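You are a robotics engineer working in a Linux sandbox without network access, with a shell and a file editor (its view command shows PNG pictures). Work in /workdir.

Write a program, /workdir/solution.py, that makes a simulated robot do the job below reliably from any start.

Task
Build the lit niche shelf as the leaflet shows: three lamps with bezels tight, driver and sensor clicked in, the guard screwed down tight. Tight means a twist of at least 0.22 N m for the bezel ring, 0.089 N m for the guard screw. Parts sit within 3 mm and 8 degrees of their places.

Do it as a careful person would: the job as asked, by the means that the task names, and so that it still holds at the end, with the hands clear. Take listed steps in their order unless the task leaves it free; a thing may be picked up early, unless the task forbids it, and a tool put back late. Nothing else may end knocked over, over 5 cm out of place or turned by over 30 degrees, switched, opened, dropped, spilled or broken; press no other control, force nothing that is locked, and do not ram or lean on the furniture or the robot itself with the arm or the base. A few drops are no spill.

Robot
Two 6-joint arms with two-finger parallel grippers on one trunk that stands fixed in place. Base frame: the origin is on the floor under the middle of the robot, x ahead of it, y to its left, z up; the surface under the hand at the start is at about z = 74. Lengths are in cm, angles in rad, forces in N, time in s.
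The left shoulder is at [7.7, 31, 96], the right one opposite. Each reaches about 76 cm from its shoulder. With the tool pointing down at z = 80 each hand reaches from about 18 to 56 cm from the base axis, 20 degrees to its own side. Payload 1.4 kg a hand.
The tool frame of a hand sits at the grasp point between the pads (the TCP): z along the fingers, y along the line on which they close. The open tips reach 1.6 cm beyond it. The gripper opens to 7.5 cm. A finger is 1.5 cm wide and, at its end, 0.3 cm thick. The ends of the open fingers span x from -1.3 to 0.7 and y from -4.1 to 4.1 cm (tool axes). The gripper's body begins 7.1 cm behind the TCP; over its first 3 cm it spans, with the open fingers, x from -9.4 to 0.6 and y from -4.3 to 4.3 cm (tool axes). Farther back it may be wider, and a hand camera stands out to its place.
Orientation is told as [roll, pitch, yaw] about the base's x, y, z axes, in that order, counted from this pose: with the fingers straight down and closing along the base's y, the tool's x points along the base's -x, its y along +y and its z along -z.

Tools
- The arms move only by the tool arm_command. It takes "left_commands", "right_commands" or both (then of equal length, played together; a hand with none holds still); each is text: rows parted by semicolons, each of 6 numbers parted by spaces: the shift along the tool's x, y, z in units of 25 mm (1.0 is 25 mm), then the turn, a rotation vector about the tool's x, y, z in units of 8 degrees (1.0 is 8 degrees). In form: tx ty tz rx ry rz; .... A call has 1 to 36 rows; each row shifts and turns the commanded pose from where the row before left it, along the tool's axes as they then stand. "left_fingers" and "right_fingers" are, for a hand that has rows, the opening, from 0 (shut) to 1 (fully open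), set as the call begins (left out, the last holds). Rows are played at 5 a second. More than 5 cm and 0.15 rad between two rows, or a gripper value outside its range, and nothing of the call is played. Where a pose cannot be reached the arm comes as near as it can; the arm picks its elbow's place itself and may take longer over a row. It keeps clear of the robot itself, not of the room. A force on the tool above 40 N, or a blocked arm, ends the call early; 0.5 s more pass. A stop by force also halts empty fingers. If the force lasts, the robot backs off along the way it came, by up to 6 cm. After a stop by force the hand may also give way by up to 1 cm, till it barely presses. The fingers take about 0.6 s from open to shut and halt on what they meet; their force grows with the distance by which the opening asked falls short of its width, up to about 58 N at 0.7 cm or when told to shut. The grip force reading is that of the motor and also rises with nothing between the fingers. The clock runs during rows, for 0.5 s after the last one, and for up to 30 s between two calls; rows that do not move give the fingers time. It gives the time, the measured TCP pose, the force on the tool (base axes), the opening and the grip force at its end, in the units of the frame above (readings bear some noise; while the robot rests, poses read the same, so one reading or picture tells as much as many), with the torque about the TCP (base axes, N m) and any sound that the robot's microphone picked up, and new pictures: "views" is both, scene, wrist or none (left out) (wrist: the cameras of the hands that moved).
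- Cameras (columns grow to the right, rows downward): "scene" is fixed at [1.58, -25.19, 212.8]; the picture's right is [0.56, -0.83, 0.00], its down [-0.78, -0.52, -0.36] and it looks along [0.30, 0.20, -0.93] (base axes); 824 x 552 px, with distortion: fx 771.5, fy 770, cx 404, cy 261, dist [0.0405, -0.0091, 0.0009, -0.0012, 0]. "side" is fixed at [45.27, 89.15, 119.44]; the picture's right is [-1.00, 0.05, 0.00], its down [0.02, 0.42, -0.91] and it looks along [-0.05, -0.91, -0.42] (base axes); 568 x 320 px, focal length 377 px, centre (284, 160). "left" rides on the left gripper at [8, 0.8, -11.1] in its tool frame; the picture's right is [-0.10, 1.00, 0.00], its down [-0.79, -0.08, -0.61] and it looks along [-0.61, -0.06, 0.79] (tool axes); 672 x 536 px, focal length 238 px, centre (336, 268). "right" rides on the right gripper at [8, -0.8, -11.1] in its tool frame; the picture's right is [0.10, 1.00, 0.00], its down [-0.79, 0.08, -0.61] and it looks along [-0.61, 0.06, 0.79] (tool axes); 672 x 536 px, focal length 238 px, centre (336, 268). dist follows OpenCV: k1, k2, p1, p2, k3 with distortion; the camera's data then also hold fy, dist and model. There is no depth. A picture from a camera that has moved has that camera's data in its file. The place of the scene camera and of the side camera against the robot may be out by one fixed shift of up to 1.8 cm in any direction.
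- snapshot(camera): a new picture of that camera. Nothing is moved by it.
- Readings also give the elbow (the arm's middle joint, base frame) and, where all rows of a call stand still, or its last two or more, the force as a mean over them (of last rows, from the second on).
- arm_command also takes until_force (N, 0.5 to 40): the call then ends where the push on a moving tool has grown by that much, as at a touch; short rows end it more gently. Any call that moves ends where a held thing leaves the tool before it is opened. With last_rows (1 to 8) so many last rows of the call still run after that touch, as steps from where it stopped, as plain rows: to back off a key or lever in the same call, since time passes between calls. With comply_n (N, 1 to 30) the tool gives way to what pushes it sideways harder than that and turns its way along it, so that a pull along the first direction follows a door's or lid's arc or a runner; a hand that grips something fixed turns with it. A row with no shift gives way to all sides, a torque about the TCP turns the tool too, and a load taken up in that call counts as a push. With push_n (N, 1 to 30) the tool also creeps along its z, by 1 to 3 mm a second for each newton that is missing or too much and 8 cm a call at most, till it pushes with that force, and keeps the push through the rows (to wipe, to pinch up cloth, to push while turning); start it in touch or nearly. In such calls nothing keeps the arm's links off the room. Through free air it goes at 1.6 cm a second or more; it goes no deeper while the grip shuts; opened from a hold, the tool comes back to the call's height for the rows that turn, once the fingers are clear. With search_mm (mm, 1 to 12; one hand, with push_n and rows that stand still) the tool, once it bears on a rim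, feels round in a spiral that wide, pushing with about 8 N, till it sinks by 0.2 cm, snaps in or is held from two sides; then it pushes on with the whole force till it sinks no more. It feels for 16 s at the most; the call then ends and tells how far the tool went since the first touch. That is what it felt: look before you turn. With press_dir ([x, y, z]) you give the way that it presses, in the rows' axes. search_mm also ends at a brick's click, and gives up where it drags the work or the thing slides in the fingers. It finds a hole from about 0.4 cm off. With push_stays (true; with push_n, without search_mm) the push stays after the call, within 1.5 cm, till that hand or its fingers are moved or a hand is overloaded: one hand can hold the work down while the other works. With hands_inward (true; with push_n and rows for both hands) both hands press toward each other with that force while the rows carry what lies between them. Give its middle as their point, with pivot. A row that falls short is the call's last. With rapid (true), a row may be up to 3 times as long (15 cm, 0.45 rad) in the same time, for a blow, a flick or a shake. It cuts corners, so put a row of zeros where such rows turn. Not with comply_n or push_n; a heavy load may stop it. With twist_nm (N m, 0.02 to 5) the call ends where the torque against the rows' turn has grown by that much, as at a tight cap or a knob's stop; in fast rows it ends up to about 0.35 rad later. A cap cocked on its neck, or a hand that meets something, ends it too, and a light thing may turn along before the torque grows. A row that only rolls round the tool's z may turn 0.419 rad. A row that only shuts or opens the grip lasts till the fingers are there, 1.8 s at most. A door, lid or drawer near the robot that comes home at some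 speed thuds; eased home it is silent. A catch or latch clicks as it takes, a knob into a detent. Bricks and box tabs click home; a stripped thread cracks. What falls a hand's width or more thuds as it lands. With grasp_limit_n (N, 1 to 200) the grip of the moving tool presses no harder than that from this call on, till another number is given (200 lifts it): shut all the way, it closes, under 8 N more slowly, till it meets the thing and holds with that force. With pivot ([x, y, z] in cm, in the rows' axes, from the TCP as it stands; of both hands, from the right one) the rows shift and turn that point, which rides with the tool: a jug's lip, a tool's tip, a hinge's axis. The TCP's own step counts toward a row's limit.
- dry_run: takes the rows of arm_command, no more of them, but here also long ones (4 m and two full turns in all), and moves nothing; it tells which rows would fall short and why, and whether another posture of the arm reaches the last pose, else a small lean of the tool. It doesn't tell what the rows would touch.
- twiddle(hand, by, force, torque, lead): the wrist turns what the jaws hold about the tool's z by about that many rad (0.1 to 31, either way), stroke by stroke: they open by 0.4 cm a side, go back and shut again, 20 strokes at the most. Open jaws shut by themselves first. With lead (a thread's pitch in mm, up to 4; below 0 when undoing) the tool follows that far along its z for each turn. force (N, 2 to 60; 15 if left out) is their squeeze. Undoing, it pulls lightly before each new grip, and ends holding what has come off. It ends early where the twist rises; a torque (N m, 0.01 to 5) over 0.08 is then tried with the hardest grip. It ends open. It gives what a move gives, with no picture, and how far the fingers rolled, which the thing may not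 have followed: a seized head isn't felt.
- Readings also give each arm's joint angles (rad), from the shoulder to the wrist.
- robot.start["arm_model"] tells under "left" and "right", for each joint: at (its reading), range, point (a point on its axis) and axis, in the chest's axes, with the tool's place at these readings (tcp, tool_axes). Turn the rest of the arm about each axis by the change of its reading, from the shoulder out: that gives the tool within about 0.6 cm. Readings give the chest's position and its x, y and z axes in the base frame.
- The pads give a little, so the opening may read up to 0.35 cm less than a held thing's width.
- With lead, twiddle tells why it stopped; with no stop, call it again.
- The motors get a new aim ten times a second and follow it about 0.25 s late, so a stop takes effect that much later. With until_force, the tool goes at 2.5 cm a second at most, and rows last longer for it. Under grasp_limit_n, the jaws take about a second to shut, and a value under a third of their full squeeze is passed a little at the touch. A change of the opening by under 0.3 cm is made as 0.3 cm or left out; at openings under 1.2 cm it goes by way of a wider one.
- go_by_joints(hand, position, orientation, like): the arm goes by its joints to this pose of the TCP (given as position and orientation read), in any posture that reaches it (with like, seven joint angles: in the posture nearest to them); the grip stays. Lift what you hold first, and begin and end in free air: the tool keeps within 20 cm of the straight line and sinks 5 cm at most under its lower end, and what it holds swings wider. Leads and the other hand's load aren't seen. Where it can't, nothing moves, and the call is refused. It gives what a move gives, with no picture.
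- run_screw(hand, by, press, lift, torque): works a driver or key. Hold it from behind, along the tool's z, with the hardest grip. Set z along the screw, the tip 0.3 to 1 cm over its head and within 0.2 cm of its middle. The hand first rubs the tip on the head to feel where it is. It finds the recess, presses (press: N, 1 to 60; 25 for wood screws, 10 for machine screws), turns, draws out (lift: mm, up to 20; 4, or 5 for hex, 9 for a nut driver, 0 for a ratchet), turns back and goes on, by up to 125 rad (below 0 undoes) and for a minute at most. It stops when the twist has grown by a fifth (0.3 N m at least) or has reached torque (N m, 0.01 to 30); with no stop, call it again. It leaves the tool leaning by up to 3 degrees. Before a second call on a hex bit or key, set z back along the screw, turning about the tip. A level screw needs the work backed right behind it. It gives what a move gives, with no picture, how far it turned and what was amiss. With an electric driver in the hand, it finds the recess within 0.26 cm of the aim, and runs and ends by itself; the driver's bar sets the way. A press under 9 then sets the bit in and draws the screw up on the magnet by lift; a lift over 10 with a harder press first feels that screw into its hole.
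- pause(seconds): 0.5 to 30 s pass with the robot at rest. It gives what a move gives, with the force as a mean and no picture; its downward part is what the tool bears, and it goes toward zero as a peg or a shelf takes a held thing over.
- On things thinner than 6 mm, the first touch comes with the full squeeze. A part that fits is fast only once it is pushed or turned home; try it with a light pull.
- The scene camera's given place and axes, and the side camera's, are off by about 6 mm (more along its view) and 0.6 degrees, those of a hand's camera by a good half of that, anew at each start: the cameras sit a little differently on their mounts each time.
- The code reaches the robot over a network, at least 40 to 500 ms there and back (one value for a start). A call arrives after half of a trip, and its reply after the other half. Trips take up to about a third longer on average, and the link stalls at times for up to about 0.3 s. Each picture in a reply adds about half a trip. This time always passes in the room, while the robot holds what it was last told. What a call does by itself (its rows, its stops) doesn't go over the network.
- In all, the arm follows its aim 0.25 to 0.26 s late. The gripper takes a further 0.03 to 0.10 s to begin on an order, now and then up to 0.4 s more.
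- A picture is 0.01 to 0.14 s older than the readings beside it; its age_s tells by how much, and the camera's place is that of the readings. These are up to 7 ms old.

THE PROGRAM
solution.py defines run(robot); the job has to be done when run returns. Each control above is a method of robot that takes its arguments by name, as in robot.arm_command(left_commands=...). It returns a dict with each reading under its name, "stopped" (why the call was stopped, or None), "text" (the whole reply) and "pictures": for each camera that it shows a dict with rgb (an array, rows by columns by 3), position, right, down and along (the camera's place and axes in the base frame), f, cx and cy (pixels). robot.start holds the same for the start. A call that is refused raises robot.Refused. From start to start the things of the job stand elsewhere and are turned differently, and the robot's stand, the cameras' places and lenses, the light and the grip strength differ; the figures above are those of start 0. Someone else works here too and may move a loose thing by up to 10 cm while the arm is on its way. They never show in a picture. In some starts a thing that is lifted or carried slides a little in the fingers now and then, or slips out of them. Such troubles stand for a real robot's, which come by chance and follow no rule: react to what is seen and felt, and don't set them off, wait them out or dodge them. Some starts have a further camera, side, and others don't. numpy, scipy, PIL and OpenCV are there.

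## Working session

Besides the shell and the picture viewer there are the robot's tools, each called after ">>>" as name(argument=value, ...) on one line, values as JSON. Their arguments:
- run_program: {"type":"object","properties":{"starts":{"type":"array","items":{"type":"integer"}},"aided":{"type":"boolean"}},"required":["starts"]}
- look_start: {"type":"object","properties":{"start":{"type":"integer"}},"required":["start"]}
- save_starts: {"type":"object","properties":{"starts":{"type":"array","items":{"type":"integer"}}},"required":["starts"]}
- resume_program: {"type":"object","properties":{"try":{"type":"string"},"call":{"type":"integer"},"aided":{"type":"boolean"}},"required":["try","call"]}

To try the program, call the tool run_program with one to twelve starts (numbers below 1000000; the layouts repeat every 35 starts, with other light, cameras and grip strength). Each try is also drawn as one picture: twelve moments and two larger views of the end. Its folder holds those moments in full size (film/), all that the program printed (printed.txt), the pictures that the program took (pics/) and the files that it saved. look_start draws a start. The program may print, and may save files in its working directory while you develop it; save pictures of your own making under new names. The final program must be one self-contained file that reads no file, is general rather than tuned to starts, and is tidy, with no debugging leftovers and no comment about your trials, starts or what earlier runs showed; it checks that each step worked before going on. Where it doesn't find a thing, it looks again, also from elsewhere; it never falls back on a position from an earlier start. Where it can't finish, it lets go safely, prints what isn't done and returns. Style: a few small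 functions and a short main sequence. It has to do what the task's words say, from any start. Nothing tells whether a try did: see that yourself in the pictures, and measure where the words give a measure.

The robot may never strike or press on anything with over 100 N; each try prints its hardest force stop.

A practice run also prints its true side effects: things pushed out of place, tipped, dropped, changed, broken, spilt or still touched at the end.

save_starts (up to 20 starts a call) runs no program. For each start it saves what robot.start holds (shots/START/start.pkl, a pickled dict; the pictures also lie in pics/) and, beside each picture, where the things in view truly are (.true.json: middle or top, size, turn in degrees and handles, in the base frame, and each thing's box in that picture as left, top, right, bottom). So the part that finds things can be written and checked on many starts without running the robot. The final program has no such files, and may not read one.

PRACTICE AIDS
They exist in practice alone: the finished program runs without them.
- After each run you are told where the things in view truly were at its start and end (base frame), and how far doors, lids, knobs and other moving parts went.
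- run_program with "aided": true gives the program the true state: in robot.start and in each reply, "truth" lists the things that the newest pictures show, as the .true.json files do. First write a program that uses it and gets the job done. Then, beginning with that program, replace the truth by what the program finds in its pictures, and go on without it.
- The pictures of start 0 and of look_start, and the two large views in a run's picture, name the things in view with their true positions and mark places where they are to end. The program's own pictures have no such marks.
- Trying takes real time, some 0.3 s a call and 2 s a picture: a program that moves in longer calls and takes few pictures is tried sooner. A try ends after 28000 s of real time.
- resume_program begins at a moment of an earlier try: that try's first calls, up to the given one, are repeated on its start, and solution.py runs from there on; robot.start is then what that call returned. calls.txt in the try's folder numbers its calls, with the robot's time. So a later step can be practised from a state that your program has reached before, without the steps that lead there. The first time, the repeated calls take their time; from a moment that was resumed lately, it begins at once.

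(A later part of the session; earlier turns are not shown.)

```bash
cd /workdir && cat src/j_main.py; cat y0.py debug.py
```

```text
# ---------------------------------------------------------------- the job

TRIES = 12


def clear_hand(rig, arm):
    """Bring a hand into free air, and put down what it still holds."""
    if arm.load and not arm.holds:
        lost = Part(arm.load.kind, arm.pose @ arm.load.pose)
        rig.strays.insert(0, Part(lost.kind, lost.kind.resting(turn(yaw_of(lost.pose) * Z), np.r_[lost.middle[:2], rig.surface(lost.middle)])))
        arm.load, arm.weight = None, 0.0
    if arm.load and arm.load.kind is SHELF:
        arm.straight(raised(arm.pose, SHELF_TOP - 0.5 - (arm.pose @ arm.load.pose)[2, 3]), step=0.5, rest=2)
        let_go(rig, arm)
    if not arm.load:
        arm.open(min(arm.width + 1.5, OPEN))
    with suppress(Stopped):
        arm.straight(arm.within_reach(raised(arm.pose, 4)), step=1.0)
    arm.jump(arm.aloft(arm.pose))
    if arm.load:
        put(rig, arm)


def recover(rig):
    """After trouble: have both hands empty and parked, and see whether the shelf has moved."""
    for _ in range(3):
        with suppress(*MISHAPS):
            for arm in rig.arms:
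                if not arm.parked:
                    clear_hand(rig, arm)
            return rig.refind_shelf()
        trace("TROUBLE in recovery", Trouble(LAST[0]))
    if any(arm.holds for arm in rig.arms):
        raise Trouble("a part could not be put down")


def shelf_goal(rig):
    """Where both arms reach all of the shelf: near the table's edge, between the trays."""
    middle = (rig.trays[0][1, 3] + rig.trays[1][1, 3]) / 2
    edge = carry(rig.edge, middle * Y)[0]
    yaw = -PI / 2 if edge < 26 and abs(wrap(yaw_of(rig.shelf) + PI / 2)) < 0.8 else PI / 2
    return move(max(min(edge + 9, 38), edge + 7.3, 32), middle, SHELF_TOP) @ turn(yaw * Z)


def make_room(rig, goal):
    """Set aside the parts that lie where the shelf is to go."""
    room, shelf = Part(SHELF, goal), Part(SHELF, rig.shelf)

    def in_the_way(part):
        return part and room.distance(part.middle) < max(part.kind.radius + 0.8, 3.2) and shelf.distance(part.middle) > 0

    for _ in range(10):
        rig.survey()
        guesses = rig.likely() + [part for part in rig.loose if part.kind is SCREW][2:]
        part = next(filter(in_the_way, (examine(rig, guess) for guess in filter(in_the_way, guesses))), None)
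        if part is None:
            return
        rig.bare &= room.distance(GRID) > 3
        fetch(rig, part, None)
    raise Trouble("there is no room for the shelf")


def move_shelf(rig):
    goal, shelf = shelf_goal(rig), Part(SHELF, rig.shelf)
    trace("goal", goal[:3, 3], yaw_of(goal), "from", shelf.pose[:3, 3], yaw_of(shelf.pose))
    make_room(rig, goal)
    arm, grasp, _, _ = plan(rig, shelf, goal)
    pick(rig, arm, shelf, grasp)
    path = np.array([between(shelf.pose, goal, t) for t in np.linspace(0, 1, 25)])
    underside = shifted(move(), span(15, 1), span(8.5, 0.85))[:, :3, 3]
    lift = Ground(rig, shelf).under(carry_all(path, underside)).max() - TABLE + 1.2
    arm.send([arm.aim_at(raised(path[0], z) @ inv(arm.load.pose)) for z in np.linspace(0, lift, 6)], rest=1)
    trace("lifted", lift, arm.width, arm.reply[arm.side + "_contact_force"], (arm.pose @ arm.load.pose - path[0])[:3, 3])
    check_hold(arm)
    arm.send([arm.aim_at(raised(T, lift) @ inv(arm.load.pose)) for T in path])
    check_hold(arm)
    arm.lower(raised(goal, -0.5) @ inv(arm.load.pose), lift)
    rig.put_shelf(let_go(rig, arm).pose, 1.0, 0.05)
    rig.study_shelf()


def sits(rig, kind, seat, over):
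    """Whether a part sits in its seat, or this far over it."""
    arm, place = vantage(rig, kind, carry(rig.shelf, seat[:3, 3] + over * Z))
    arm.travel(place, width=OPEN)
    rig.sight_shelf(arm, arm.look(), Part(kind, rig.shelf @ seat))
    with suppress(Trouble):
        check_seat(rig, arm, kind, seat, over)
        return True
    return False


def already_in(rig, part, seat):
    """The seat, turned as the part is, if the part that was just examined sits in it; else None."""
    kind = part.kind
    seat = min(likes(kind, seat), key=lambda T: norm(step_of(inv(rig.shelf @ T) @ part.pose)[3:]))
    away = norm((rig.shelf @ raised(seat, kind.short) - part.pose)[:3, 3] * [1, 1, kind is not SCREW])
    return seat if away < (1.2 if kind is SCREW else 0.7) and sits(rig, kind, seat, kind.short) else None


def fetch(rig, part, seat):
    """Gives the arm that holds the part ready for its seat, or None if the part could only be brought to a better place."""
    if open_corner(rig, part):
        return None
    if part.kind is SCREW and not part.lies and rig.surface(part.middle) < SHELF_TOP and rig.missed(part) % 3 < 2:
        if gap(rig.trays[1] @ move(*SCREW_BLOCK), (1.5, 3.2), part.middle) > 0:
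            with suppress(Unreachable):
                return rake(rig, part, topple=True)     # from above, one can't tell which of its ends is up
    try:
        arm, grasp, stage, risk = plan(rig, part, seat)
    except Unreachable:
        return rake(rig, part)
    if risk > 6 and norm(part.middle[:2] - arm.shoulder) > 60:
        with suppress(Unreachable):
            return rake(rig, part)
    return arm if pick(rig, arm, part, grasp) and stage is None else put(rig, arm, stage)


def install(rig, arm, seat):
    """Put the load into a seat; gives the seat, turned as the part is."""
    kind, seat = arm.load.kind, bring(rig, arm, seat)
    (insert_screw if kind is SCREW else insert)(rig, arm, seat)
    let_go(rig, arm)
    check_seat(rig, arm, kind, raised(seat, -kind.short), kind.short)
    rig.strays.pop(0)
    return raised(seat, -kind.short)


def still_seated(rig, part):
    """Look whether a part that isn't fast has stayed in its seat. If not, it counts as loose again."""
    if sits(rig, part.kind, part.pose, part.kind.short):
        return True
    rig.fitted.remove(part)
    rig.strays.insert(0, Part(part.kind, rig.shelf @ part.pose))
    return False


def seat_part(rig, kind, seat):
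    """Find a part and bring it to its seat, if need be by way of the table."""
    beneath = [part for part in rig.fitted if part.distance(seat[:3, 3]) < 2 and not part.fast and rig.wanted(SCREW) == 2][-1:]
    for _ in range(14):
        part = find(rig, kind)
        if rig.troubles and beneath and part.distance(carry(rig.shelf, seat[:3, 3])) > 5:
            if not still_seated(rig, beneath.pop()):
                return
        pose = already_in(rig, part, seat)
        if pose is None and (arm := fetch(rig, part, rig.shelf @ seat)):
            pose = install(rig, arm, seat)
        if pose is not None:
            return rig.fitted.append(Part(kind, pose))
    raise Trouble(f"the {kind.name} can't be taken the right way up")


def fasten(rig, part):
    """Screw or click a seated part home."""
    if rig.troubles and part.turned < 5 and not still_seated(rig, part):
        return
    {BEZEL: tighten_bezel, SCREW: tighten_screw}.get(part.kind, click_in)(rig, part)
    part.fast = True


def steps_left(rig):
    """What remains to be done, in the leaflet's order, each with its name. Both screws go in before they are tightened."""
    steps, last = [], []
    for kind in PARTS:
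        for seat in kind.seats:
            part = rig.seated(kind, seat)
            if part is None:
                steps.append((f"seating a {kind.name}", seat_part, kind, seat))
            if kind.short and not (part and part.fast):
                (last if kind is SCREW else steps).append((f"fastening a {kind.name}", fasten, part))
    return steps + last


def persist(rig, step, *arguments):
    """Do a step, trying again after trouble."""
    for rig.troubles in range(TRIES):
        try:
            return step(rig, *arguments)
        except MISHAPS as trouble:
            trace("TROUBLE", trouble)
            last = trouble
            recover(rig)
    raise Trouble(last)


def build(rig):
    persist(rig, Rig.calibrate)
    persist(rig, move_shelf)
    for _ in range(2 * len(steps_left(rig))):
        for _, step, *arguments in steps_left(rig)[:1]:
            persist(rig, step, *arguments)


def run(robot):
    rig = Rig(robot)
    trace("rig", rig)
    try:
        build(rig)
    except MISHAPS as trouble:
        print("Stopped:", trouble)
    for arm in rig.arms:
        with suppress(*MISHAPS):
            if arm.load:
                clear_hand(rig, arm)
            arm.park()
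    if steps_left(rig):
        print("Not done:", ", ".join(name for name, *_ in steps_left(rig)))
def now(rig): return max(arm.reply['time_s'] for arm in rig.arms)
_persist = persist
def persist(rig, step, *a):
    name = step.__name__ if not a else (a[0].name if isinstance(a[0], Kind) else 'fix-' + a[0].kind.name.split()[-1]).split()[-1]
    if a and isinstance(a[0], Kind): name += str([T is a[1] for T in a[0].seats].index(True))
    t = now(rig); say('=====', name, 'at', round(t), time.strftime('%H:%M:%S'), 'cpu', round(time.process_time()))
    try: _persist(rig, step, *a); say('##', name, 'OK', round(now(rig) - t))
    except MISHAPS as e: say('##', name, 'FAILED', e); raise


# ---- development only
import os, pickle, time, traceback
np.set_printoptions(precision=1, suppress=True, linewidth=200)
_out = open('out.txt', 'w'); _n = [0]; _calls = [0]; QUIET = set(); REPLAY = None; RIG = []; LAST = [0]; LIMIT = [6500]; SIDE = [False]
def say(*a): print(f'{_calls[0]:4d}', *a, file=_out, flush=True)
class suppress(suppress):
    def __exit__(self, kind, error, tb):
        if kind: LAST[0] = error if isinstance(error, Trouble) else ''.join(traceback.format_exception(error))
        return super().__exit__(kind, error, tb)
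def keep(name, obj):
    _n[0] += 1
    pickle.dump(obj, open(f'k{_n[0]:03d}_{name}.pkl', 'wb'))
def trace(what, *a):
    if what == 'send':
        r = a[0].reply
        extra = [l for l in r['text'].split('\n') if not l.startswith(('left_', 'right_', 'chest', 'time_s', 'stops so far')) and 'joints allow' not in l]
        if extra: say('   !', r['time_s'], a[0].side, extra)
    elif what == 'picture':
        name, arm, view, part = a
        d = dict(view.__dict__, image=None, rgb=cv2.imencode('.png', view.rgb, [cv2.IMWRITE_PNG_COMPRESSION, 1])[1], free=cv2.imencode('.png', view.free.astype(np.uint8))[1])
        pickle.dump(dict(view=d, hand=arm.pose, width=arm.width, side=arm.side, kind=part.kind.name, pose=part.pose, truth=arm.reply.get('truth'), shelf=RIG[0].shelf), open(f'p{_calls[0]:04d}_{name}_{part.kind.name.split()[-1]}.pkl', 'wb'))
    elif what in QUIET: pass
    elif what == 'rig': RIG.append(a[0])
    elif what == 'side':
        arm, T, way, go = a
        if go and SIDE[0]:
            p0 = arm.pose[:3, 3]
            arm.send([arm.aim_at(move(*way * s) @ T) for s in (.25, .5, .75, 1.0)], rest=1)
            say('   side', np.array([(arm.pose[:3, 3] - p0) @ way * 10, (arm.pose[2, 3] - p0[2]) * 10]))
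            arm.send([arm.aim_at(move(*way * s) @ T) for s in (.5, 0)], rest=1)
    elif what.startswith('TROUBLE') and not isinstance(a[0], Trouble): say('   TROUBLE Error', traceback.format_exc())
    else: say('  ', what, *a)
class Tape:
    def __init__(self, robot):
        self.robot, self.file, self.old = robot, open('tape.pkl', 'wb'), []
        self.Refused = getattr(robot, 'Refused', Exception)
        if REPLAY:
            f = open(REPLAY[0] + '/tape.pkl', 'rb')
            try:
                while len(self.old) <= REPLAY[1]: self.old.append(pickle.load(f))
            except EOFError: pass
        self.start = self.serve('start', {})
    def serve(self, name, args):
        if self.old:
            was, old_args, reply = self.old.pop(0)
            assert was == name, (was, name, _calls[0])
            pickle.dump((was, old_args, reply), self.file); self.file.flush()
            for cam, p in reply.get('pictures', {}).items():
                p['rgb'] = cv2.imdecode(p['rgb'], 1)
            return reply
        reply = self.robot.start if name == 'start' else getattr(self.robot, name)(**args)
        light = dict(reply, pictures={c: dict(p, rgb=cv2.imencode('.png', p['rgb'], [cv2.IMWRITE_PNG_COMPRESSION, 1])[1]) for c, p in reply.get('pictures', {}).items()})
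        pickle.dump((name, args, light), self.file); self.file.flush()
        return reply
    def __getattr__(self, name):
        def call(**args):
            reply = self.serve(name, args); _calls[0] += 1
            if reply.get('time_s', 0) > LIMIT[0]: raise KeyError('time limit')
            return reply
        return call
```

```bash
cd /workdir && cat src/f_rig.py src/h_plan.py
```

```text
# ---------------------------------------------------------------- both arms and what is known of the table

class Rig:
    """The arms, the shelf and the parts. A Kalman filter over the arms' errors and the shelf's place
    ties the arms and the cameras together."""

    def __init__(self, robot):
        self.robot = robot
        self.arms = [Arm(robot, side) for side in SIDES]
        self.state = np.r_[USUAL_ERRORS, USUAL_ERRORS, 0, 0, 0]
        self.doubt = block_diag(*[arm.first_doubt() for arm in self.arms], np.eye(3))
        self.scene_shift = np.zeros(3)
        self.fitted = []        # parts on the shelf, with their poses in its frame
        self.loose = []         # what the scene camera takes for parts, the likeliest first
        self.strays = []        # parts that were let go somewhere and should be looked for there first
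        self.misses = []        # poses of the tool at which a grasp has failed
        self.corners = []       # places beside which a tray has been pushed away
        self.troubles = 0       # how often the present step has gone wrong
        self.edge = self.trays = self.clutter = self.bare = None

    @property
    def shelf(self):
        return move(*self.state[-3:-1], SHELF_TOP) @ turn(self.state[-1] * Z)

    def put_shelf(self, T, shift, angle):
        self.state[-3:] = *T[:2, 3], yaw_of(T)
        self.doubt[-3:], self.doubt[:, -3:] = 0, 0
        self.doubt[-3:, -3:] = np.diag([shift, shift, angle]) ** 2

    def set_state(self, state):
        self.state = state
        for arm, errors in zip(self.arms, state[:-3].reshape(2, -1)):
            arm.set_errors(errors)

    def learn(self, arm, seen, vagueness):
        """Take in that this arm's camera sees the shelf at the pose `seen`."""
        relative, before = inv(arm.pose) @ seen, self.state
        noise = (vagueness * np.diag([0.08, 0.08, 0.08, 0.004, 0.004, 0.002])) ** 2
        self.doubt += np.diag(([0.001] * 6 + [0.04] * 3 + [0] * 2) * 2 + [0.1, 0.1, 0.005]) ** 2

        def miss(state):
            self.set_state(state)
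            return step_of(relative @ inv(self.shelf) @ arm.pose)

        state = before
        for _ in range(2):
            r = miss(state)
            H = np.array([(r - miss(state + 1e-5 * e)) / 1e-5 for e in np.eye(len(state))]).T
            gain = self.doubt @ H.T @ np.linalg.inv(H @ self.doubt @ H.T + noise)
            state = before + gain @ (r + H @ (state - before))
        self.doubt = self.doubt - gain @ H @ self.doubt
        trace("learn", arm.side, miss(before) * [10, 10, 10, 57, 57, 57], miss(state) * [10, 10, 10, 57, 57, 57])
        self.set_state(state)

    def shelf_edges(self, eye):
        """The edges of the shelf and of the parts on it, as far as they are in sight."""
        edges = SHELF_EDGES
        for part in self.fitted:
            if part.kind is not SCREW:
                edges = unhidden(edges, eye, part.pose, part.kind.half, part.kind.radius + 0.15)
                edges = np.r_[edges, placed(part.pose, part.kind.edges(carry(inv(part.pose), eye)))]
        return edges

    def find_shelf(self, view, reach, angle):
        """The shelf as this picture shows it, searched within this many cm and rad of where it was."""
        step = max(0.12, reach / 14)
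        poses = np.concatenate([shifted(self.shelf @ turn(a * Z), span(reach, step), span(reach, step))
                                for a in span(angle, 0.03)])
        scores = edge_scores(view, self.shelf_edges(carry(inv(self.shelf), view.eye))[::3], poses, 1.5 + reach / 3)
        spread = [reach / 3] * 3 + [angle / 3] * 3
        fits = [Fit(view, self.shelf_edges, self.shelf, spread, (8, 6, 4, 3, 2, 2) if reach > 1.5 else (4, 3, 2), poses[k])
                for k in np.argsort(-scores)[:1 + 5 * (reach > 1.5)]]
        return max(fits, key=lambda fit: fit.score)

    def sight_shelf(self, arm, view, covered=None):
        """Learn from this picture of the arm's camera; gives the shelf's pose as that picture shows it."""
        view, covered = copy(view), Part(arm.load.kind, arm.pose @ arm.load.pose) if arm.load else covered
        if covered:
            view.free = view.free.copy()
            view.hide(carry(covered.pose, covered.kind.outline()), 4)
        for reach, angle, share, count in ((1.2, 0.03, 0.45, 35), (3, 0.12, 0.55, 60)):
            fit = self.find_shelf(view, reach, angle)
            trace("shelf", reach, fit.count, round(fit.share, 2))
            if fit.share > share and fit.count > count:
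                relative = inv(arm.pose) @ fit.pose
                if norm((fit.pose - self.shelf)[:2, 3]) > 0.7 and self.trays:
                    self.put_shelf(fit.pose, 0.5, 0.03)
                self.learn(arm, fit.pose, max(1, 140 / fit.count))
                return arm.pose @ relative
        raise Trouble("the shelf is not where it was")

    def nearest(self, point):
        return min(self.arms, key=lambda arm: norm(point[:2] - arm.shoulder))

    def use(self, arm):
        """Have the other arm stand aside."""
        for other in self.arms:
            if other is not arm:
                other.park()
        return arm

    def scene(self):
        self.use(None)
        view = View(self.robot.snapshot(camera="scene")["pictures"]["scene"])
        view.pose[:3, 3] += self.scene_shift
        for arm in self.arms:
            for points in arm.outline():
                view.hide(points)
        return Scene(view)

    def study_shelf(self, swings=(0.0, -0.7, 0.7)):
        for arm in self.arms:
            for swing in swings:
                self.use(arm).travel(arm.viewpoint(self.shelf[:3, 3], swing * arm.sign, 8), width=OPEN)
                self.sight_shelf(arm, arm.look())

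    def calibrate(self):
        """Find the shelf and the table, and learn the arms' and the cameras' errors."""
        for arm in self.arms:
            arm.calibrate_camera(self.robot.start["pictures"][arm.side])
        scene = self.scene()
        seen, edge = scene.shelf(self.shelf_edges), scene.table_edge()
        self.put_shelf(seen, 1.5, 0.015)
        self.study_shelf()
        self.scene_shift = (self.shelf - seen)[:3, 3]
        self.edge, *self.trays = [move(*self.scene_shift) @ T for T in [edge] + scene.trays(edge, seen)]

    def refind_shelf(self):
        seen = self.scene().shelf(self.shelf_edges, self.shelf)
        if norm(step_of(inv(self.shelf) @ seen) * [1, 1, 0, 0, 0, 15]) > 1.2:
            self.put_shelf(seen, 1.0, 0.02)
            self.study_shelf()

    def wanted(self, kind):
        return len(kind.seats) - sum(part.kind is kind for part in self.fitted)

    def seated(self, kind, seat):
        return next((part for part in self.fitted if part.kind is kind and part.distance(seat[:3, 3]) == 0), None)

    def missed(self, part):
        """How often the hands have failed where this part lies."""
        return sum(part.distance(T[:3, 3]) < 1.5 for T in self.misses)

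    def on_shelf(self):
        return [Part(SHELF, self.shelf)] + [Part(part.kind, self.shelf @ part.pose) for part in self.fitted]

    def surface(self, point):
        """The height of what lies under a point: shelf, tray or table."""
        if gap(self.shelf, SHELF.half, point) == 0:
            return SHELF_TOP
        return TRAY_TOP if any(gap(T, TRAY, point) < 0.3 for T in self.trays) else TABLE

    def sweep(self):
        """The table as the hands' cameras show it from above."""
        for arm in self.arms:
            for x, y in ((10, 18), (32, 18), (32, 42), (10, 42)):
                self.use(arm).travel(arm.viewpoint(carry(self.edge, [x, y * arm.sign, 0]), 0, 14), width=OPEN)
                yield Scene(arm.look())

    def survey(self, closely=False):
        """See where the loose parts may be and what else stands on the table."""
        scene, found = self.scene(), []
        shelf, *fitted = self.on_shelf()
        where = (carry(inv(self.edge), level(TABLE))[..., 0] > 0.5) & (FROM_SHOULDER < 77)
        for part in fitted:
            where &= part.distance(GRID) > 0.8
        for each in self.sweep() if closely else [scene]:
            for kind in filter(self.wanted, PARTS):
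                spots = each.spots(kind, self.wanted(kind) + (12 if kind is SCREW else 2), where)
                if kind.leans and kind is not BEZEL and not closely:    # one that leans may show as just a pale blob
                    blob = [(PALE, 0, 0.7 * kind.radius), (SHADED, kind.radius + 1.2, kind.radius + 1.8)]
                    spots += [(score / 8, T) for score, T in each.spots(kind, 10, where, blob) if score > 0.45]
                for score, T in spots:
                    height = 0.5 if kind is SCREW else kind.height
                    T[:3, 3] = on_level(each.view, T[:3, 3], self.surface(T[:3, 3]) + height)
                    surface = self.surface(T[:3, 3])
                    found.append((score / (3 if surface == SHELF_TOP else 1.5 if surface > TABLE and kind is SCREW else 1), Part(kind, T)))
        self.loose = []
        for _, part in sorted(found, key=lambda each: -each[0]):
            if all(other.kind is not part.kind or other.distance(part.middle) > 0.5 for other in self.loose):
                self.loose.append(part)
        self.clutter = scene.clutter() * where * (shelf.distance(GRID) > 2.5)
        self.bare = where & (likeness(scene.tones, SHADED) > 0.3) & scene.free

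    def likely(self):
        return [part for kind in PARTS for part in [p for p in self.loose if p.kind is kind][:self.wanted(kind)]]


# ---------------------------------------------------------------- choosing grasps and places

def same(part, other, roughly):
    """Whether these two are one thing. What the scene camera shows is known only roughly."""
    if roughly and part.kind is other.kind and other.distance(part.middle) == 0:
        return True
    return norm(part.middle - other.middle) < 0.5 + 0.5 * other.kind.radius


class Ground:
    """How high things stand on the table, one part left out. Their sides slope, to keep the hand off them."""
    SLOPE = 1.6

    def __init__(self, rig, without=None):
        loose = [part for part in rig.likely() if rig.surface(part.middle) < SHELF_TOP]
        parts, clutter = loose + rig.on_shelf(), rig.clutter.copy()
        for part in parts + [without] * bool(without):
            clutter[part.distance(GRID) < (0.5 if part.kind is SCREW else 2.2)] = 0
        clutter = cv2.morphologyEx(clutter, cv2.MORPH_OPEN, disc(0.5)) | (GRID[..., 0] < 12)
        things = [(TRAY_TOP + 3.5, cv2.distanceTransform(1 - clutter, cv2.DIST_L2, 3) * CELL)]
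        for T, holders in zip(rig.trays, HOLDERS):
            things.append((TRAY_TOP, gap(T, TRAY, GRID)))
            things += [(TRAY_TOP + at[2], np.maximum(gap(T @ move(*at), half, GRID) - r, 0)) for at, half, r in holders]
        things += [(carry(part.pose, part.kind.outline())[:, 2].max(), part.distance(GRID)) for part in parts
                   if without is None or not same(part, without, part in loose)]
        self.height = np.max([np.maximum(top - self.SLOPE * away, TABLE) for top, away in things], 0).astype(np.float32)
        self.floor = np.where(np.minimum(*[gap(T, TRAY, GRID) for T in rig.trays]) == 0, TRAY_TOP, TABLE)
        flat = rig.bare | (without.distance(GRID) < 1.5 if without else False)
        self.room = sum(cv2.distanceTransform((flat & (self.floor == z) & (abs(self.height - z) < 0.01)).astype(np.uint8),
                                              cv2.DIST_L2, 3) for z in (TABLE, TRAY_TOP)) * CELL
        self.near_trays = (GRID[..., 1] < rig.trays[0][1, 3] + 19) & (GRID[..., 1] > rig.trays[1][1, 3] - 19)

    def under(self, points):
        return np.maximum(sample(self.height, cells(points)), TABLE)

    def free_places(self, kind, near, most=16):
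        """Bare points of the table and the trays with room for a part and the fingers, those next to `near` first."""
        good = (self.room > kind.radius + max(kind.half) + 1.5) & (abs(FROM_SHOULDER - 35) < 12) & (GRID[..., 0] > 20)
        scores = good * self.near_trays / (1 + norm(GRID - near[:2])) / (1 + pin_costs(kind, self.floor))
        return [np.r_[GRID[at], self.floor[at]] for at in peaks(scores, 5 / CELL, 0, most)]


def pin_costs(kind, heights):
    """A module's pins may stick in the table's top, so it is rather put down on a tray."""
    return 8 * (kind is MODULE) * (np.asarray(heights) < TRAY_TOP - 0.4)


def opening(kind):
    return min(kind.width + 1.7, OPEN)


def grasps(kind):
    """Poses of the tool in the frame of a part."""
    yaws = [0, PI] if any(kind.half) else np.arange(24) * PI / 12
    pitches = np.radians(np.arange(-132, 228, 6) if kind.lying else np.arange(-36, 49, 6))
    holds = [hand_at([*handle, -kind.depth], yaw, pitch) @ inv(pad_point(kind, pitch))
             for handle in kind.handles for yaw in yaws for pitch in pitches]
    if kind is SCREW:  # taken askew, it turns between the fingers; that will do to bring it to a better place
        side = inv(kind.resting(turn(kind.lying * Y), 0 * Z))
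        holds += [side @ hand_at([0.15, 0, 0.3], yaw, pitch) @ inv(pad_point(kind, pitch))
                  for yaw in yaws if abs(np.sin(yaw)) > 0.4 for pitch in np.radians([-15, 0, 15, 30, 42, 48])]
    return np.array(holds)


def pad_point(kind, pitch):
    """The place between the pads that goes to a part's grasping depth."""
    return move(0.12, 0, 1.3) if kind.lying else move(np.clip(1.5 * pitch, -0.5, 0.5), 0, 1.55)


def likes(kind, T):
    """All poses in which a part is the same as in this one."""
    n = kind.ways or 24
    return np.array([T @ turn(2 * PI * k / n * Z) for k in range(n)])


def costs(arm, ground, poses, width, steep=0.5):
    """How bad these poses of the tool are: for their tilt, the joints' limits and what the hand would touch."""
    cost = np.full(poses.shape[:-2], np.inf)
    ok = PI - tilt_of(poses) < max(0.92, 2 * steep - 0.1)
    margins = arm.margins(raised(poses[ok], 1.5)) - [0, 0, 0.08, 0, 0, 0, 0]
    ok[ok] = margins.min(-1) > 0.03
    if ok.any():
        margins, poses = margins[margins.min(-1) > 0.03], poses[ok]
        hand = hand_points(width)
        points, spare = carry_all(poses, hand), np.minimum(0.05 * norm(hand[:, ::2] - [0, 1.55]), 0.5) - 0.13
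        deep = np.maximum((ground.under(points) - points[..., 2] + spare).max(-1), 0)
        cost[ok] = (((PI - tilt_of(poses)) / steep) ** 2 + (poses[:, 2, 1] / 0.3) ** 2
                    + 3 * np.exp(-margins / 0.13).sum(-1) + np.where(deep < 1.2, (deep / 0.2) ** 2, np.inf))
    return cost


def fitting_costs(rig, arm, ground, poses, kind):
    """The same for poses at a seat, where the camera should be over the shelf, and straight over a screw."""
    if kind is SCREW:
        aslant = np.arccos(poses[..., 2, :3] @ [0.54, 0, -0.84])
        return costs(arm, ground, raised(poses, -0.3), 1.5) + np.where(aslant < 0.17, (aslant / 0.15) ** 2, np.inf)
    blind = gap(rig.shelf, (11, 4.5), carry_all(poses, np.array([[6.0, 0, 0]]))[..., 0, :])
    return costs(arm, ground, poses, opening(kind), 0.25) + (blind / 5) ** 2 * (kind is not SHELF)


def rests(kind, point):
    """Poses in which a part may be put down at a point. From the steepest of its tilts the sensor falls on its side."""
    tilts = {SCREW: [kind.lying], SENSOR: [0, kind.lying, 1.85, PI]}.get(kind, [0])
    return [kind.resting(R, point) for tilt in tilts for R in kind.on_side(12, tilt)]


def plan(rig, part, seat):
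    """The arm and the grasp for a part, where to put it down if it can't go straight to its seat, and the grasp's cost.

    `seat` is in the base frame; with None the part only goes out of the way.
    """
    kind, ground, width = part.kind, Ground(rig, part), opening(part.kind)
    if not kind.ways and abs(part.pose[2, 2]) < 0.999:
        part.pose = part.pose @ turn(np.arctan2(-part.pose[2, 1], -part.pose[2, 0]) * Z)
    holds = grasps(kind)
    hands = part.pose @ holds
    again = sum(6 * (norm((hands - T)[:, :3, :3].reshape(-1, 9)) < 0.6) * (norm((hands - T)[:, :3, 3]) < 1.5) for T in rig.misses)
    askew = 3 * (abs(holds[:, 2, 1]) > 0.1)
    aslant = np.where((kind is SCREW) & (abs(hands[:, 2, 1]) > 0.15), np.inf, 0)     # both fingers have to touch down
    take = np.array([costs(arm, ground, hands, width) + again + askew + aslant for arm in rig.arms])
    give = np.zeros_like(take)
    if seat is not None:
        ends = likes(kind, raised(seat, kind.short))[:, None] @ holds
        give = np.array([fitting_costs(rig, arm, ground, ends, kind).min(0) for arm in rig.arms])
    total, stages = (take + give + (np.inf if seat is None else 0))[:, None], [None]
    if total.min() > 6 + 3 * (kind is SCREW) and kind is not SHELF:
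        near = np.array([30, 50 * np.sign(part.pose[1, 3])]) if seat is None else rig.shelf[:2, 3]
        stages += [T for point in ground.free_places(kind, near) for T in rests(kind, point)]
    if len(stages) > 1:
        put, ahead = np.array([costs(arm, ground, np.array(stages[1:])[:, None] @ holds, width) for arm in rig.arms]), give
        put += pin_costs(kind, [T[2, 3] - kind.height for T in stages[1:]])[:, None]
        for _ in range(3):
            later = (put + (ahead + askew)[:, None]).min((0, 2))[:, None] + 4
            ahead = np.minimum(give, (put + later).min(1))
        total = np.concatenate([total, take[:, None] + put + later], 1)
    a, s, g = np.unravel_index(np.argmin(total), total.shape)
    trace("plan", kind.name, part.pose[:3, 3], "tilt", np.degrees(tilt_of(part.pose)).round(), rig.arms[a].side, "direct",
          total[:, 0].min().round(1), "best", total.min().round(1), "take", take[a, g].round(1), "hand tilt",
          np.degrees(PI - tilt_of(part.pose @ holds[g])).round(), None if s == 0 else (stages[s][:3, 3], np.degrees(tilt_of(stages[s])).round()))
    if np.isinf(total.min()) or take[a, g] > 16:
        raise Unreachable(f"no hand can take the {kind.name} where it lies")
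    return rig.arms[a], holds[g], stages[s], take[a, g]
```

```bash
cd /workdir && cat s.sh o.sh; ./o.sh 046_2 120 330 'learn|shelf 1|rehearse' 170 | head -150
```

```text
#!/bin/bash
# s.sh runprefix [exclude regex] [width]: summary of stages and troubles
for d in $(ls -d /workdir/runs/$1* | sort -t t -k3 -n); do echo -n "-${d##*start}- "; grep -h '##\|TROUBLE\|Error\|  !' $d/out.txt | grep -v "${2:-heard: snap\|torque grew\|stops so far}" | sed 's/  */ /g; s/the commanded pose is now the measured one//; s/stopped in row [0-9]* ([a-z]* hand)://; s/hand out of reach, approached as far as the arm can/REACH/' | cut -c1-${3:-130} | awk '/ OK /{printf "%s:%s ", $3, $5; n=1; next} {if(n)print ""; n=0; print} END{if(n)print ""}' | sed 's/## //g'; done
#!/bin/bash
# o.sh run_start from to [exclude regex]: print out.txt of runs/<run>_start<n>, e.g. o.sh 036_1 48 200
d=/workdir/runs/${1%_*}_start${1#*_}; awk -v n=${2:-0} -v m=${3:-99999} '(($1+0>=n)&&($1+0<=m))||(m==99999 && !($1~/^[0-9]+$/))' $d/out.txt | grep -v "${4:-learn\|shelf 1.2\|stops so far}" | sed 's/  */ /g; s/\[ /[/g; s/ \]/]/g' | cut -c1-${5:-170}
 120 load False 0.95 79 [0.1 -0. -0.1 -0. -0.5 0.1]
 120 shelf 1.2 123 0.61
 120 learn left [0.3 0.2 -0.2 0.5 0.4 0.2] [0. 0.2 0. 0.4 0.3 0.]
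 120 off seat [0.3 0.2 -1.] [0.3 -0.3 0.1]
 124 shelf 1.2 179 0.74
 124 learn left [-0. -0.4 0.5 -0.3 -0.2 0.1] [0. -0.1 0.2 -0.2 -0.2 0.]
 124 track lamp housing 0.87 [0. -0. 0.] tilt 0.0
 124 check lamp housing [0.2 -0.2 0.] 0.1055678249880998 [-0.1 -0.1 0.]
 124 ## housing2 OK 61
 124 ===== module0 at 305 09:49:20 cpu 32
 129 examine light module left [43.1 23.1 76.1] 0.97 [-0. 0.1 -0.1] tilt 0.0
 129 plan light module [43. 23.3 77.2] tilt 0.0 left direct 0.1 best 0.1 take 0.0 hand tilt 0.0 None
 131 track light module 0.98 [-0. 0. 0.1] tilt 0.0
 132 rehearse [1.2 0.1 2.7 -0.3 -0.3 -0.1]
 133 rehearse [-0.9 1.7 -0.7 0.2 0. 0.1]
 134 track light module 0.91 [-0.1 -0.1 0.1] tilt 0.0
 135 lowered [0.4 0.6 0.2 -0.1 -0. 0.1]
 137 shut 4.06 26.6
 139 ! 340.6 left ['stopped in row 5 (left hand): the held thing left the tool; the commanded pose is now the measured one']
 139 TROUBLE the left arm was stopped: stopped in row 5 (left hand): the held thing left the tool; the commanded pose is now the measured one
 145 scene shelf 0.8475609756097561
 148 examine light module left [42.9 20.5 75.2] 0.23 [2.2 1.9 0.6] tilt 67.0
 150 examine light module left [42.1 35.1 76.1] 0.99 [-0.2 0.2 0.1] tilt 0.0
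 154 shelf 1.2 340 0.88
 154 learn right [0.2 -2.1 0.4 0.1 0.3 -0.2] [-0. -0.1 -0. 0. 0.1 -0.]
 155 shelf 1.2 345 0.89
 155 learn right [-0. -0.1 -0. 0. 0.1 -0.] [-0. -0. -0. 0. 0.1 0.]
 155 track lamp housing 0.85 [-0. -0.1 -0.] tilt 0.0
 155 check lamp housing [-0.2 -0.8 0.] -0.0026867771990168876 [0. -0.3 -1.]
 155 plan light module [41.8 35.3 77.4] tilt 0.0 left direct 0.1 best 0.1 take 0.0 hand tilt 0.0 None
 159 track light module 1.0 [0.1 0. -0.] tilt 0.0
 160 rehearse [1.1 1.3 2.6 0.1 -0.4 0.]
 161 rehearse [-0.9 0.1 0.2 -0.1 0.1 -0.1]
 162 track light module 0.9 [-0.1 -0.1 0.1] tilt 0.0
 163 lowered [-0.1 0.3 0.2 -0.1 0.1 0.2]
 165 shut 4.06 26.6
 168 load False 0.8 57 [-2. -0. -0.6 -0.1 -0.3 0.3]
 168 shelf 1.2 426 0.82
 168 learn left [-0.5 -1. 1.2 -0.3 0.3 -0.1] [-0.1 -0.2 0.1 -0.2 0.2 -0.]
 169 rehearse [-0.7 -0.7 0.5 -0.2 0.3 0.1]
 170 rehearse [0.5 -0.4 0.5 -0.1 -0.1 -0.1]
 171 load False 0.96 67 [0.2 0. -0.4 0. -0.3 -0.1]
 171 shelf 1.2 420 0.85
 171 learn left [1.4 -0.9 0.4 -0.3 0.1 0.2] [0.2 -0.3 0.1 -0.2 0.1 0.]
 172 off seat [1.1 0.2 1.3] [-0.1 0. 0.1]
 173 load False 0.99 69 [0.2 0. 0.1 -0.1 0.2 0.3]
 173 shelf 1.2 382 0.82
 173 learn left [-0.8 0.4 -0.1 -0.1 0.1 -0.2] [-0.1 0.1 -0.1 -0.1 0. -0.]
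 173 off seat [0.1 -0.7 1.1] [0.1 -0.1 -0.5]
 177 shelf 1.2 448 0.88
 177 learn left [-0.1 0. -0.8 -0.1 0.1 -0.] [-0. 0. -0.4 -0.1 0.1 0.]
 177 track light module 0.98 [-0. -0. 0.] tilt 0.0
 177 check light module [0.1 -0.4 0.] 0.4503137513205502 [-0. 0.1 -0.3]
 177 ## module0 OK 117
 177 ===== module1 at 422 09:51:21 cpu 48
 182 examine light module left [42.9 20.5 75.2] 0.2 [1.9 2.5 0.2] tilt 40.0
 184 examine light module left [42.1 44. 76.1] 1.0 [-0.1 0.4 0.1] tilt 0.0
 184 plan light module [42. 44.5 77.4] tilt 0.0 left direct 0.0 best 0.0 take 0.0 hand tilt 0.0 None
 186 track light module 1.0 [0. 0. 0.1] tilt 0.0
 187 rehearse [1.1 1.3 3.4 0.1 -0.5 -0.2]
 188 rehearse [-0.4 -0.4 -1.7 -0.1 0.3 0.2]
 189 track light module 0.99 [-0. -0.1 -0.] tilt 0.0
 190 lowered [0.1 -0.3 -0. -0.2 -0.2 0.1]
 192 shut 4.09 26.9
 196 load False 0.97 70 [-1.5 -0.1 -0.8 -0.1 -0.3 0.3]
 196 shelf 1.2 385 0.8
 196 learn left [1. 0.1 -0.9 -0.2 -0.3 -0.1] [0.3 -0. -0.4 -0.1 -0.2 -0.]
 197 rehearse [-0.6 -0.4 -0.1 -0.2 0.1 -0.2]
 198 rehearse [0.5 -0.5 0.2 -0.3 -0. -0.3]
 199 load False 0.94 68 [0.4 0. -0.6 -0.1 -0.2 -0.]
 199 shelf 1.2 365 0.79
 199 learn left [-1.3 -1. -0.2 -0.2 -0.2 0.2] [-0.3 -0.3 -0. -0.1 -0.1 0.]
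 200 off seat [0.7 -0.1 0.3] [0. -0. 0.]
 201 load False 0.99 71 [0.4 0. -0.5 0. -0.1 0.]
 201 shelf 1.2 321 0.83
 201 learn left [0.6 0.5 -0.2 -0.2 0. -0.] [0.2 0.1 -0.1 -0.2 0. -0.]
 201 off seat [-0.1 -0.6 0.6] [-0.1 -0.3 -0.]
 205 shelf 1.2 413 0.84
 205 learn left [0.3 -0.2 -0.5 0. -0. -0.1] [0.1 -0.1 -0.3 0. -0. -0.]
 205 track light module 0.97 [0. -0. 0.] tilt 0.0
 205 check light module [0.1 -0.3 0.] 0.18670062619705163 [0. -0. -0.]
 205 ## module1 OK 67
 205 ===== module2 at 489 09:52:34 cpu 56
 210 examine light module left [42.9 20.5 75.2] 0.27 [2.1 3. 0.7] tilt 52.0
 214 examine light module right [39.1 -24.6 76.1] 0.24 [0.8 0.2 -0.9] tilt 0.0
 218 examine light module left [47.3 23.1 76.1] 0.58 [1.1 0.1 -0.4] tilt 58.0
 222 examine light module right [38.9 -21.6 76.1] 0.28 [-0.5 -0.3 -0.7] tilt 38.0
 224 examine light module right [38.6 -17.4 76.1] 0.34 [1.6 0.8 -1.] tilt 36.0
 228 examine light module left [73.3 32.5 75.2] 0.28 [0.5 1.2 1.4] tilt 51.0
 232 examine light module right [78.1 -5.5 75.2] 0.36 [-1.7 2.5 0.4] tilt 32.0
 236 examine light module left [78.6 35. 75.2] 0.19 [0.9 1.3 -1.1] tilt 31.0
 238 examine light module left [67.1 29.5 75.2] 0.25 [-1.7 1. -0.7] tilt 32.0
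 240 examine light module left [76.3 22.5 75.2] 0.41 [1.7 -0.9 -1.] tilt 9.0
 242 examine light module left [74.6 29.8 75.2] 0.2 [-1. -1.6 1.] tilt 29.0
 267 examine light module left [42.9 20.5 75.2] 0.27 [1.9 2.4 -0.1] tilt 8.0
 271 examine light module right [39.5 -24.2 76.1] 0.23 [-0.4 -0.6 0.3] tilt 13.0
 275 examine light module left [47.6 21.1 75.2] 0.52 [0.8 2.3 0.5] tilt 58.0
 279 examine light module right [39.7 -14.3 76.1] 0.39 [0.1 -2.6 -1.3] tilt 44.0
 283 examine light module left [46.7 24.2 76.1] 0.51 [1. -0.8 -1.1] tilt 0.0
 283 TROUBLE no loose light module is in sight
 289 scene shelf 0.8225806451612904
 292 examine light module left [42.9 20.5 75.2] 0.18 [2.3 1.7 0.6] tilt 64.0
 296 examine light module right [38.9 -24.6 76.1] 0.27 [-0.4 -0.5 1.7] tilt 20.0
 300 examine light module left [47.3 23.1 76.1] 0.39 [0. 0.4 -0.6] tilt 9.0
 304 examine light module right [38.6 -17.4 76.1] 0.44 [-1.1 0.3 0.8] tilt 46.0
 306 examine light module right [38.9 -20.4 76.1] 0.25 [0.2 -1.7 0.2] tilt 15.0
 308 examine light module right [79.1 -7. 75.2] 0.39 [-2.5 0.7 -0.8] tilt 41.0
 312 examine light module left [75.1 31.3 75.2] 0.28 [0.5 -0.6 0.6] tilt 59.0
 314 examine light module left [80.3 35. 75.2] 0.31 [-1.6 -1.4 0.3] tilt 46.0
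 316 examine light module left [68.6 30.5 75.2] 0.31 [-3.3 -1.7 0.8] tilt 32.0
 318 examine light module left [77.6 22.5 75.2] 0.4 [2.1 2. -1.2] tilt 0.0
 320 examine light module left [76.3 34. 75.2] 0.27 [-1. -1.2 0.5] tilt 62.0
```

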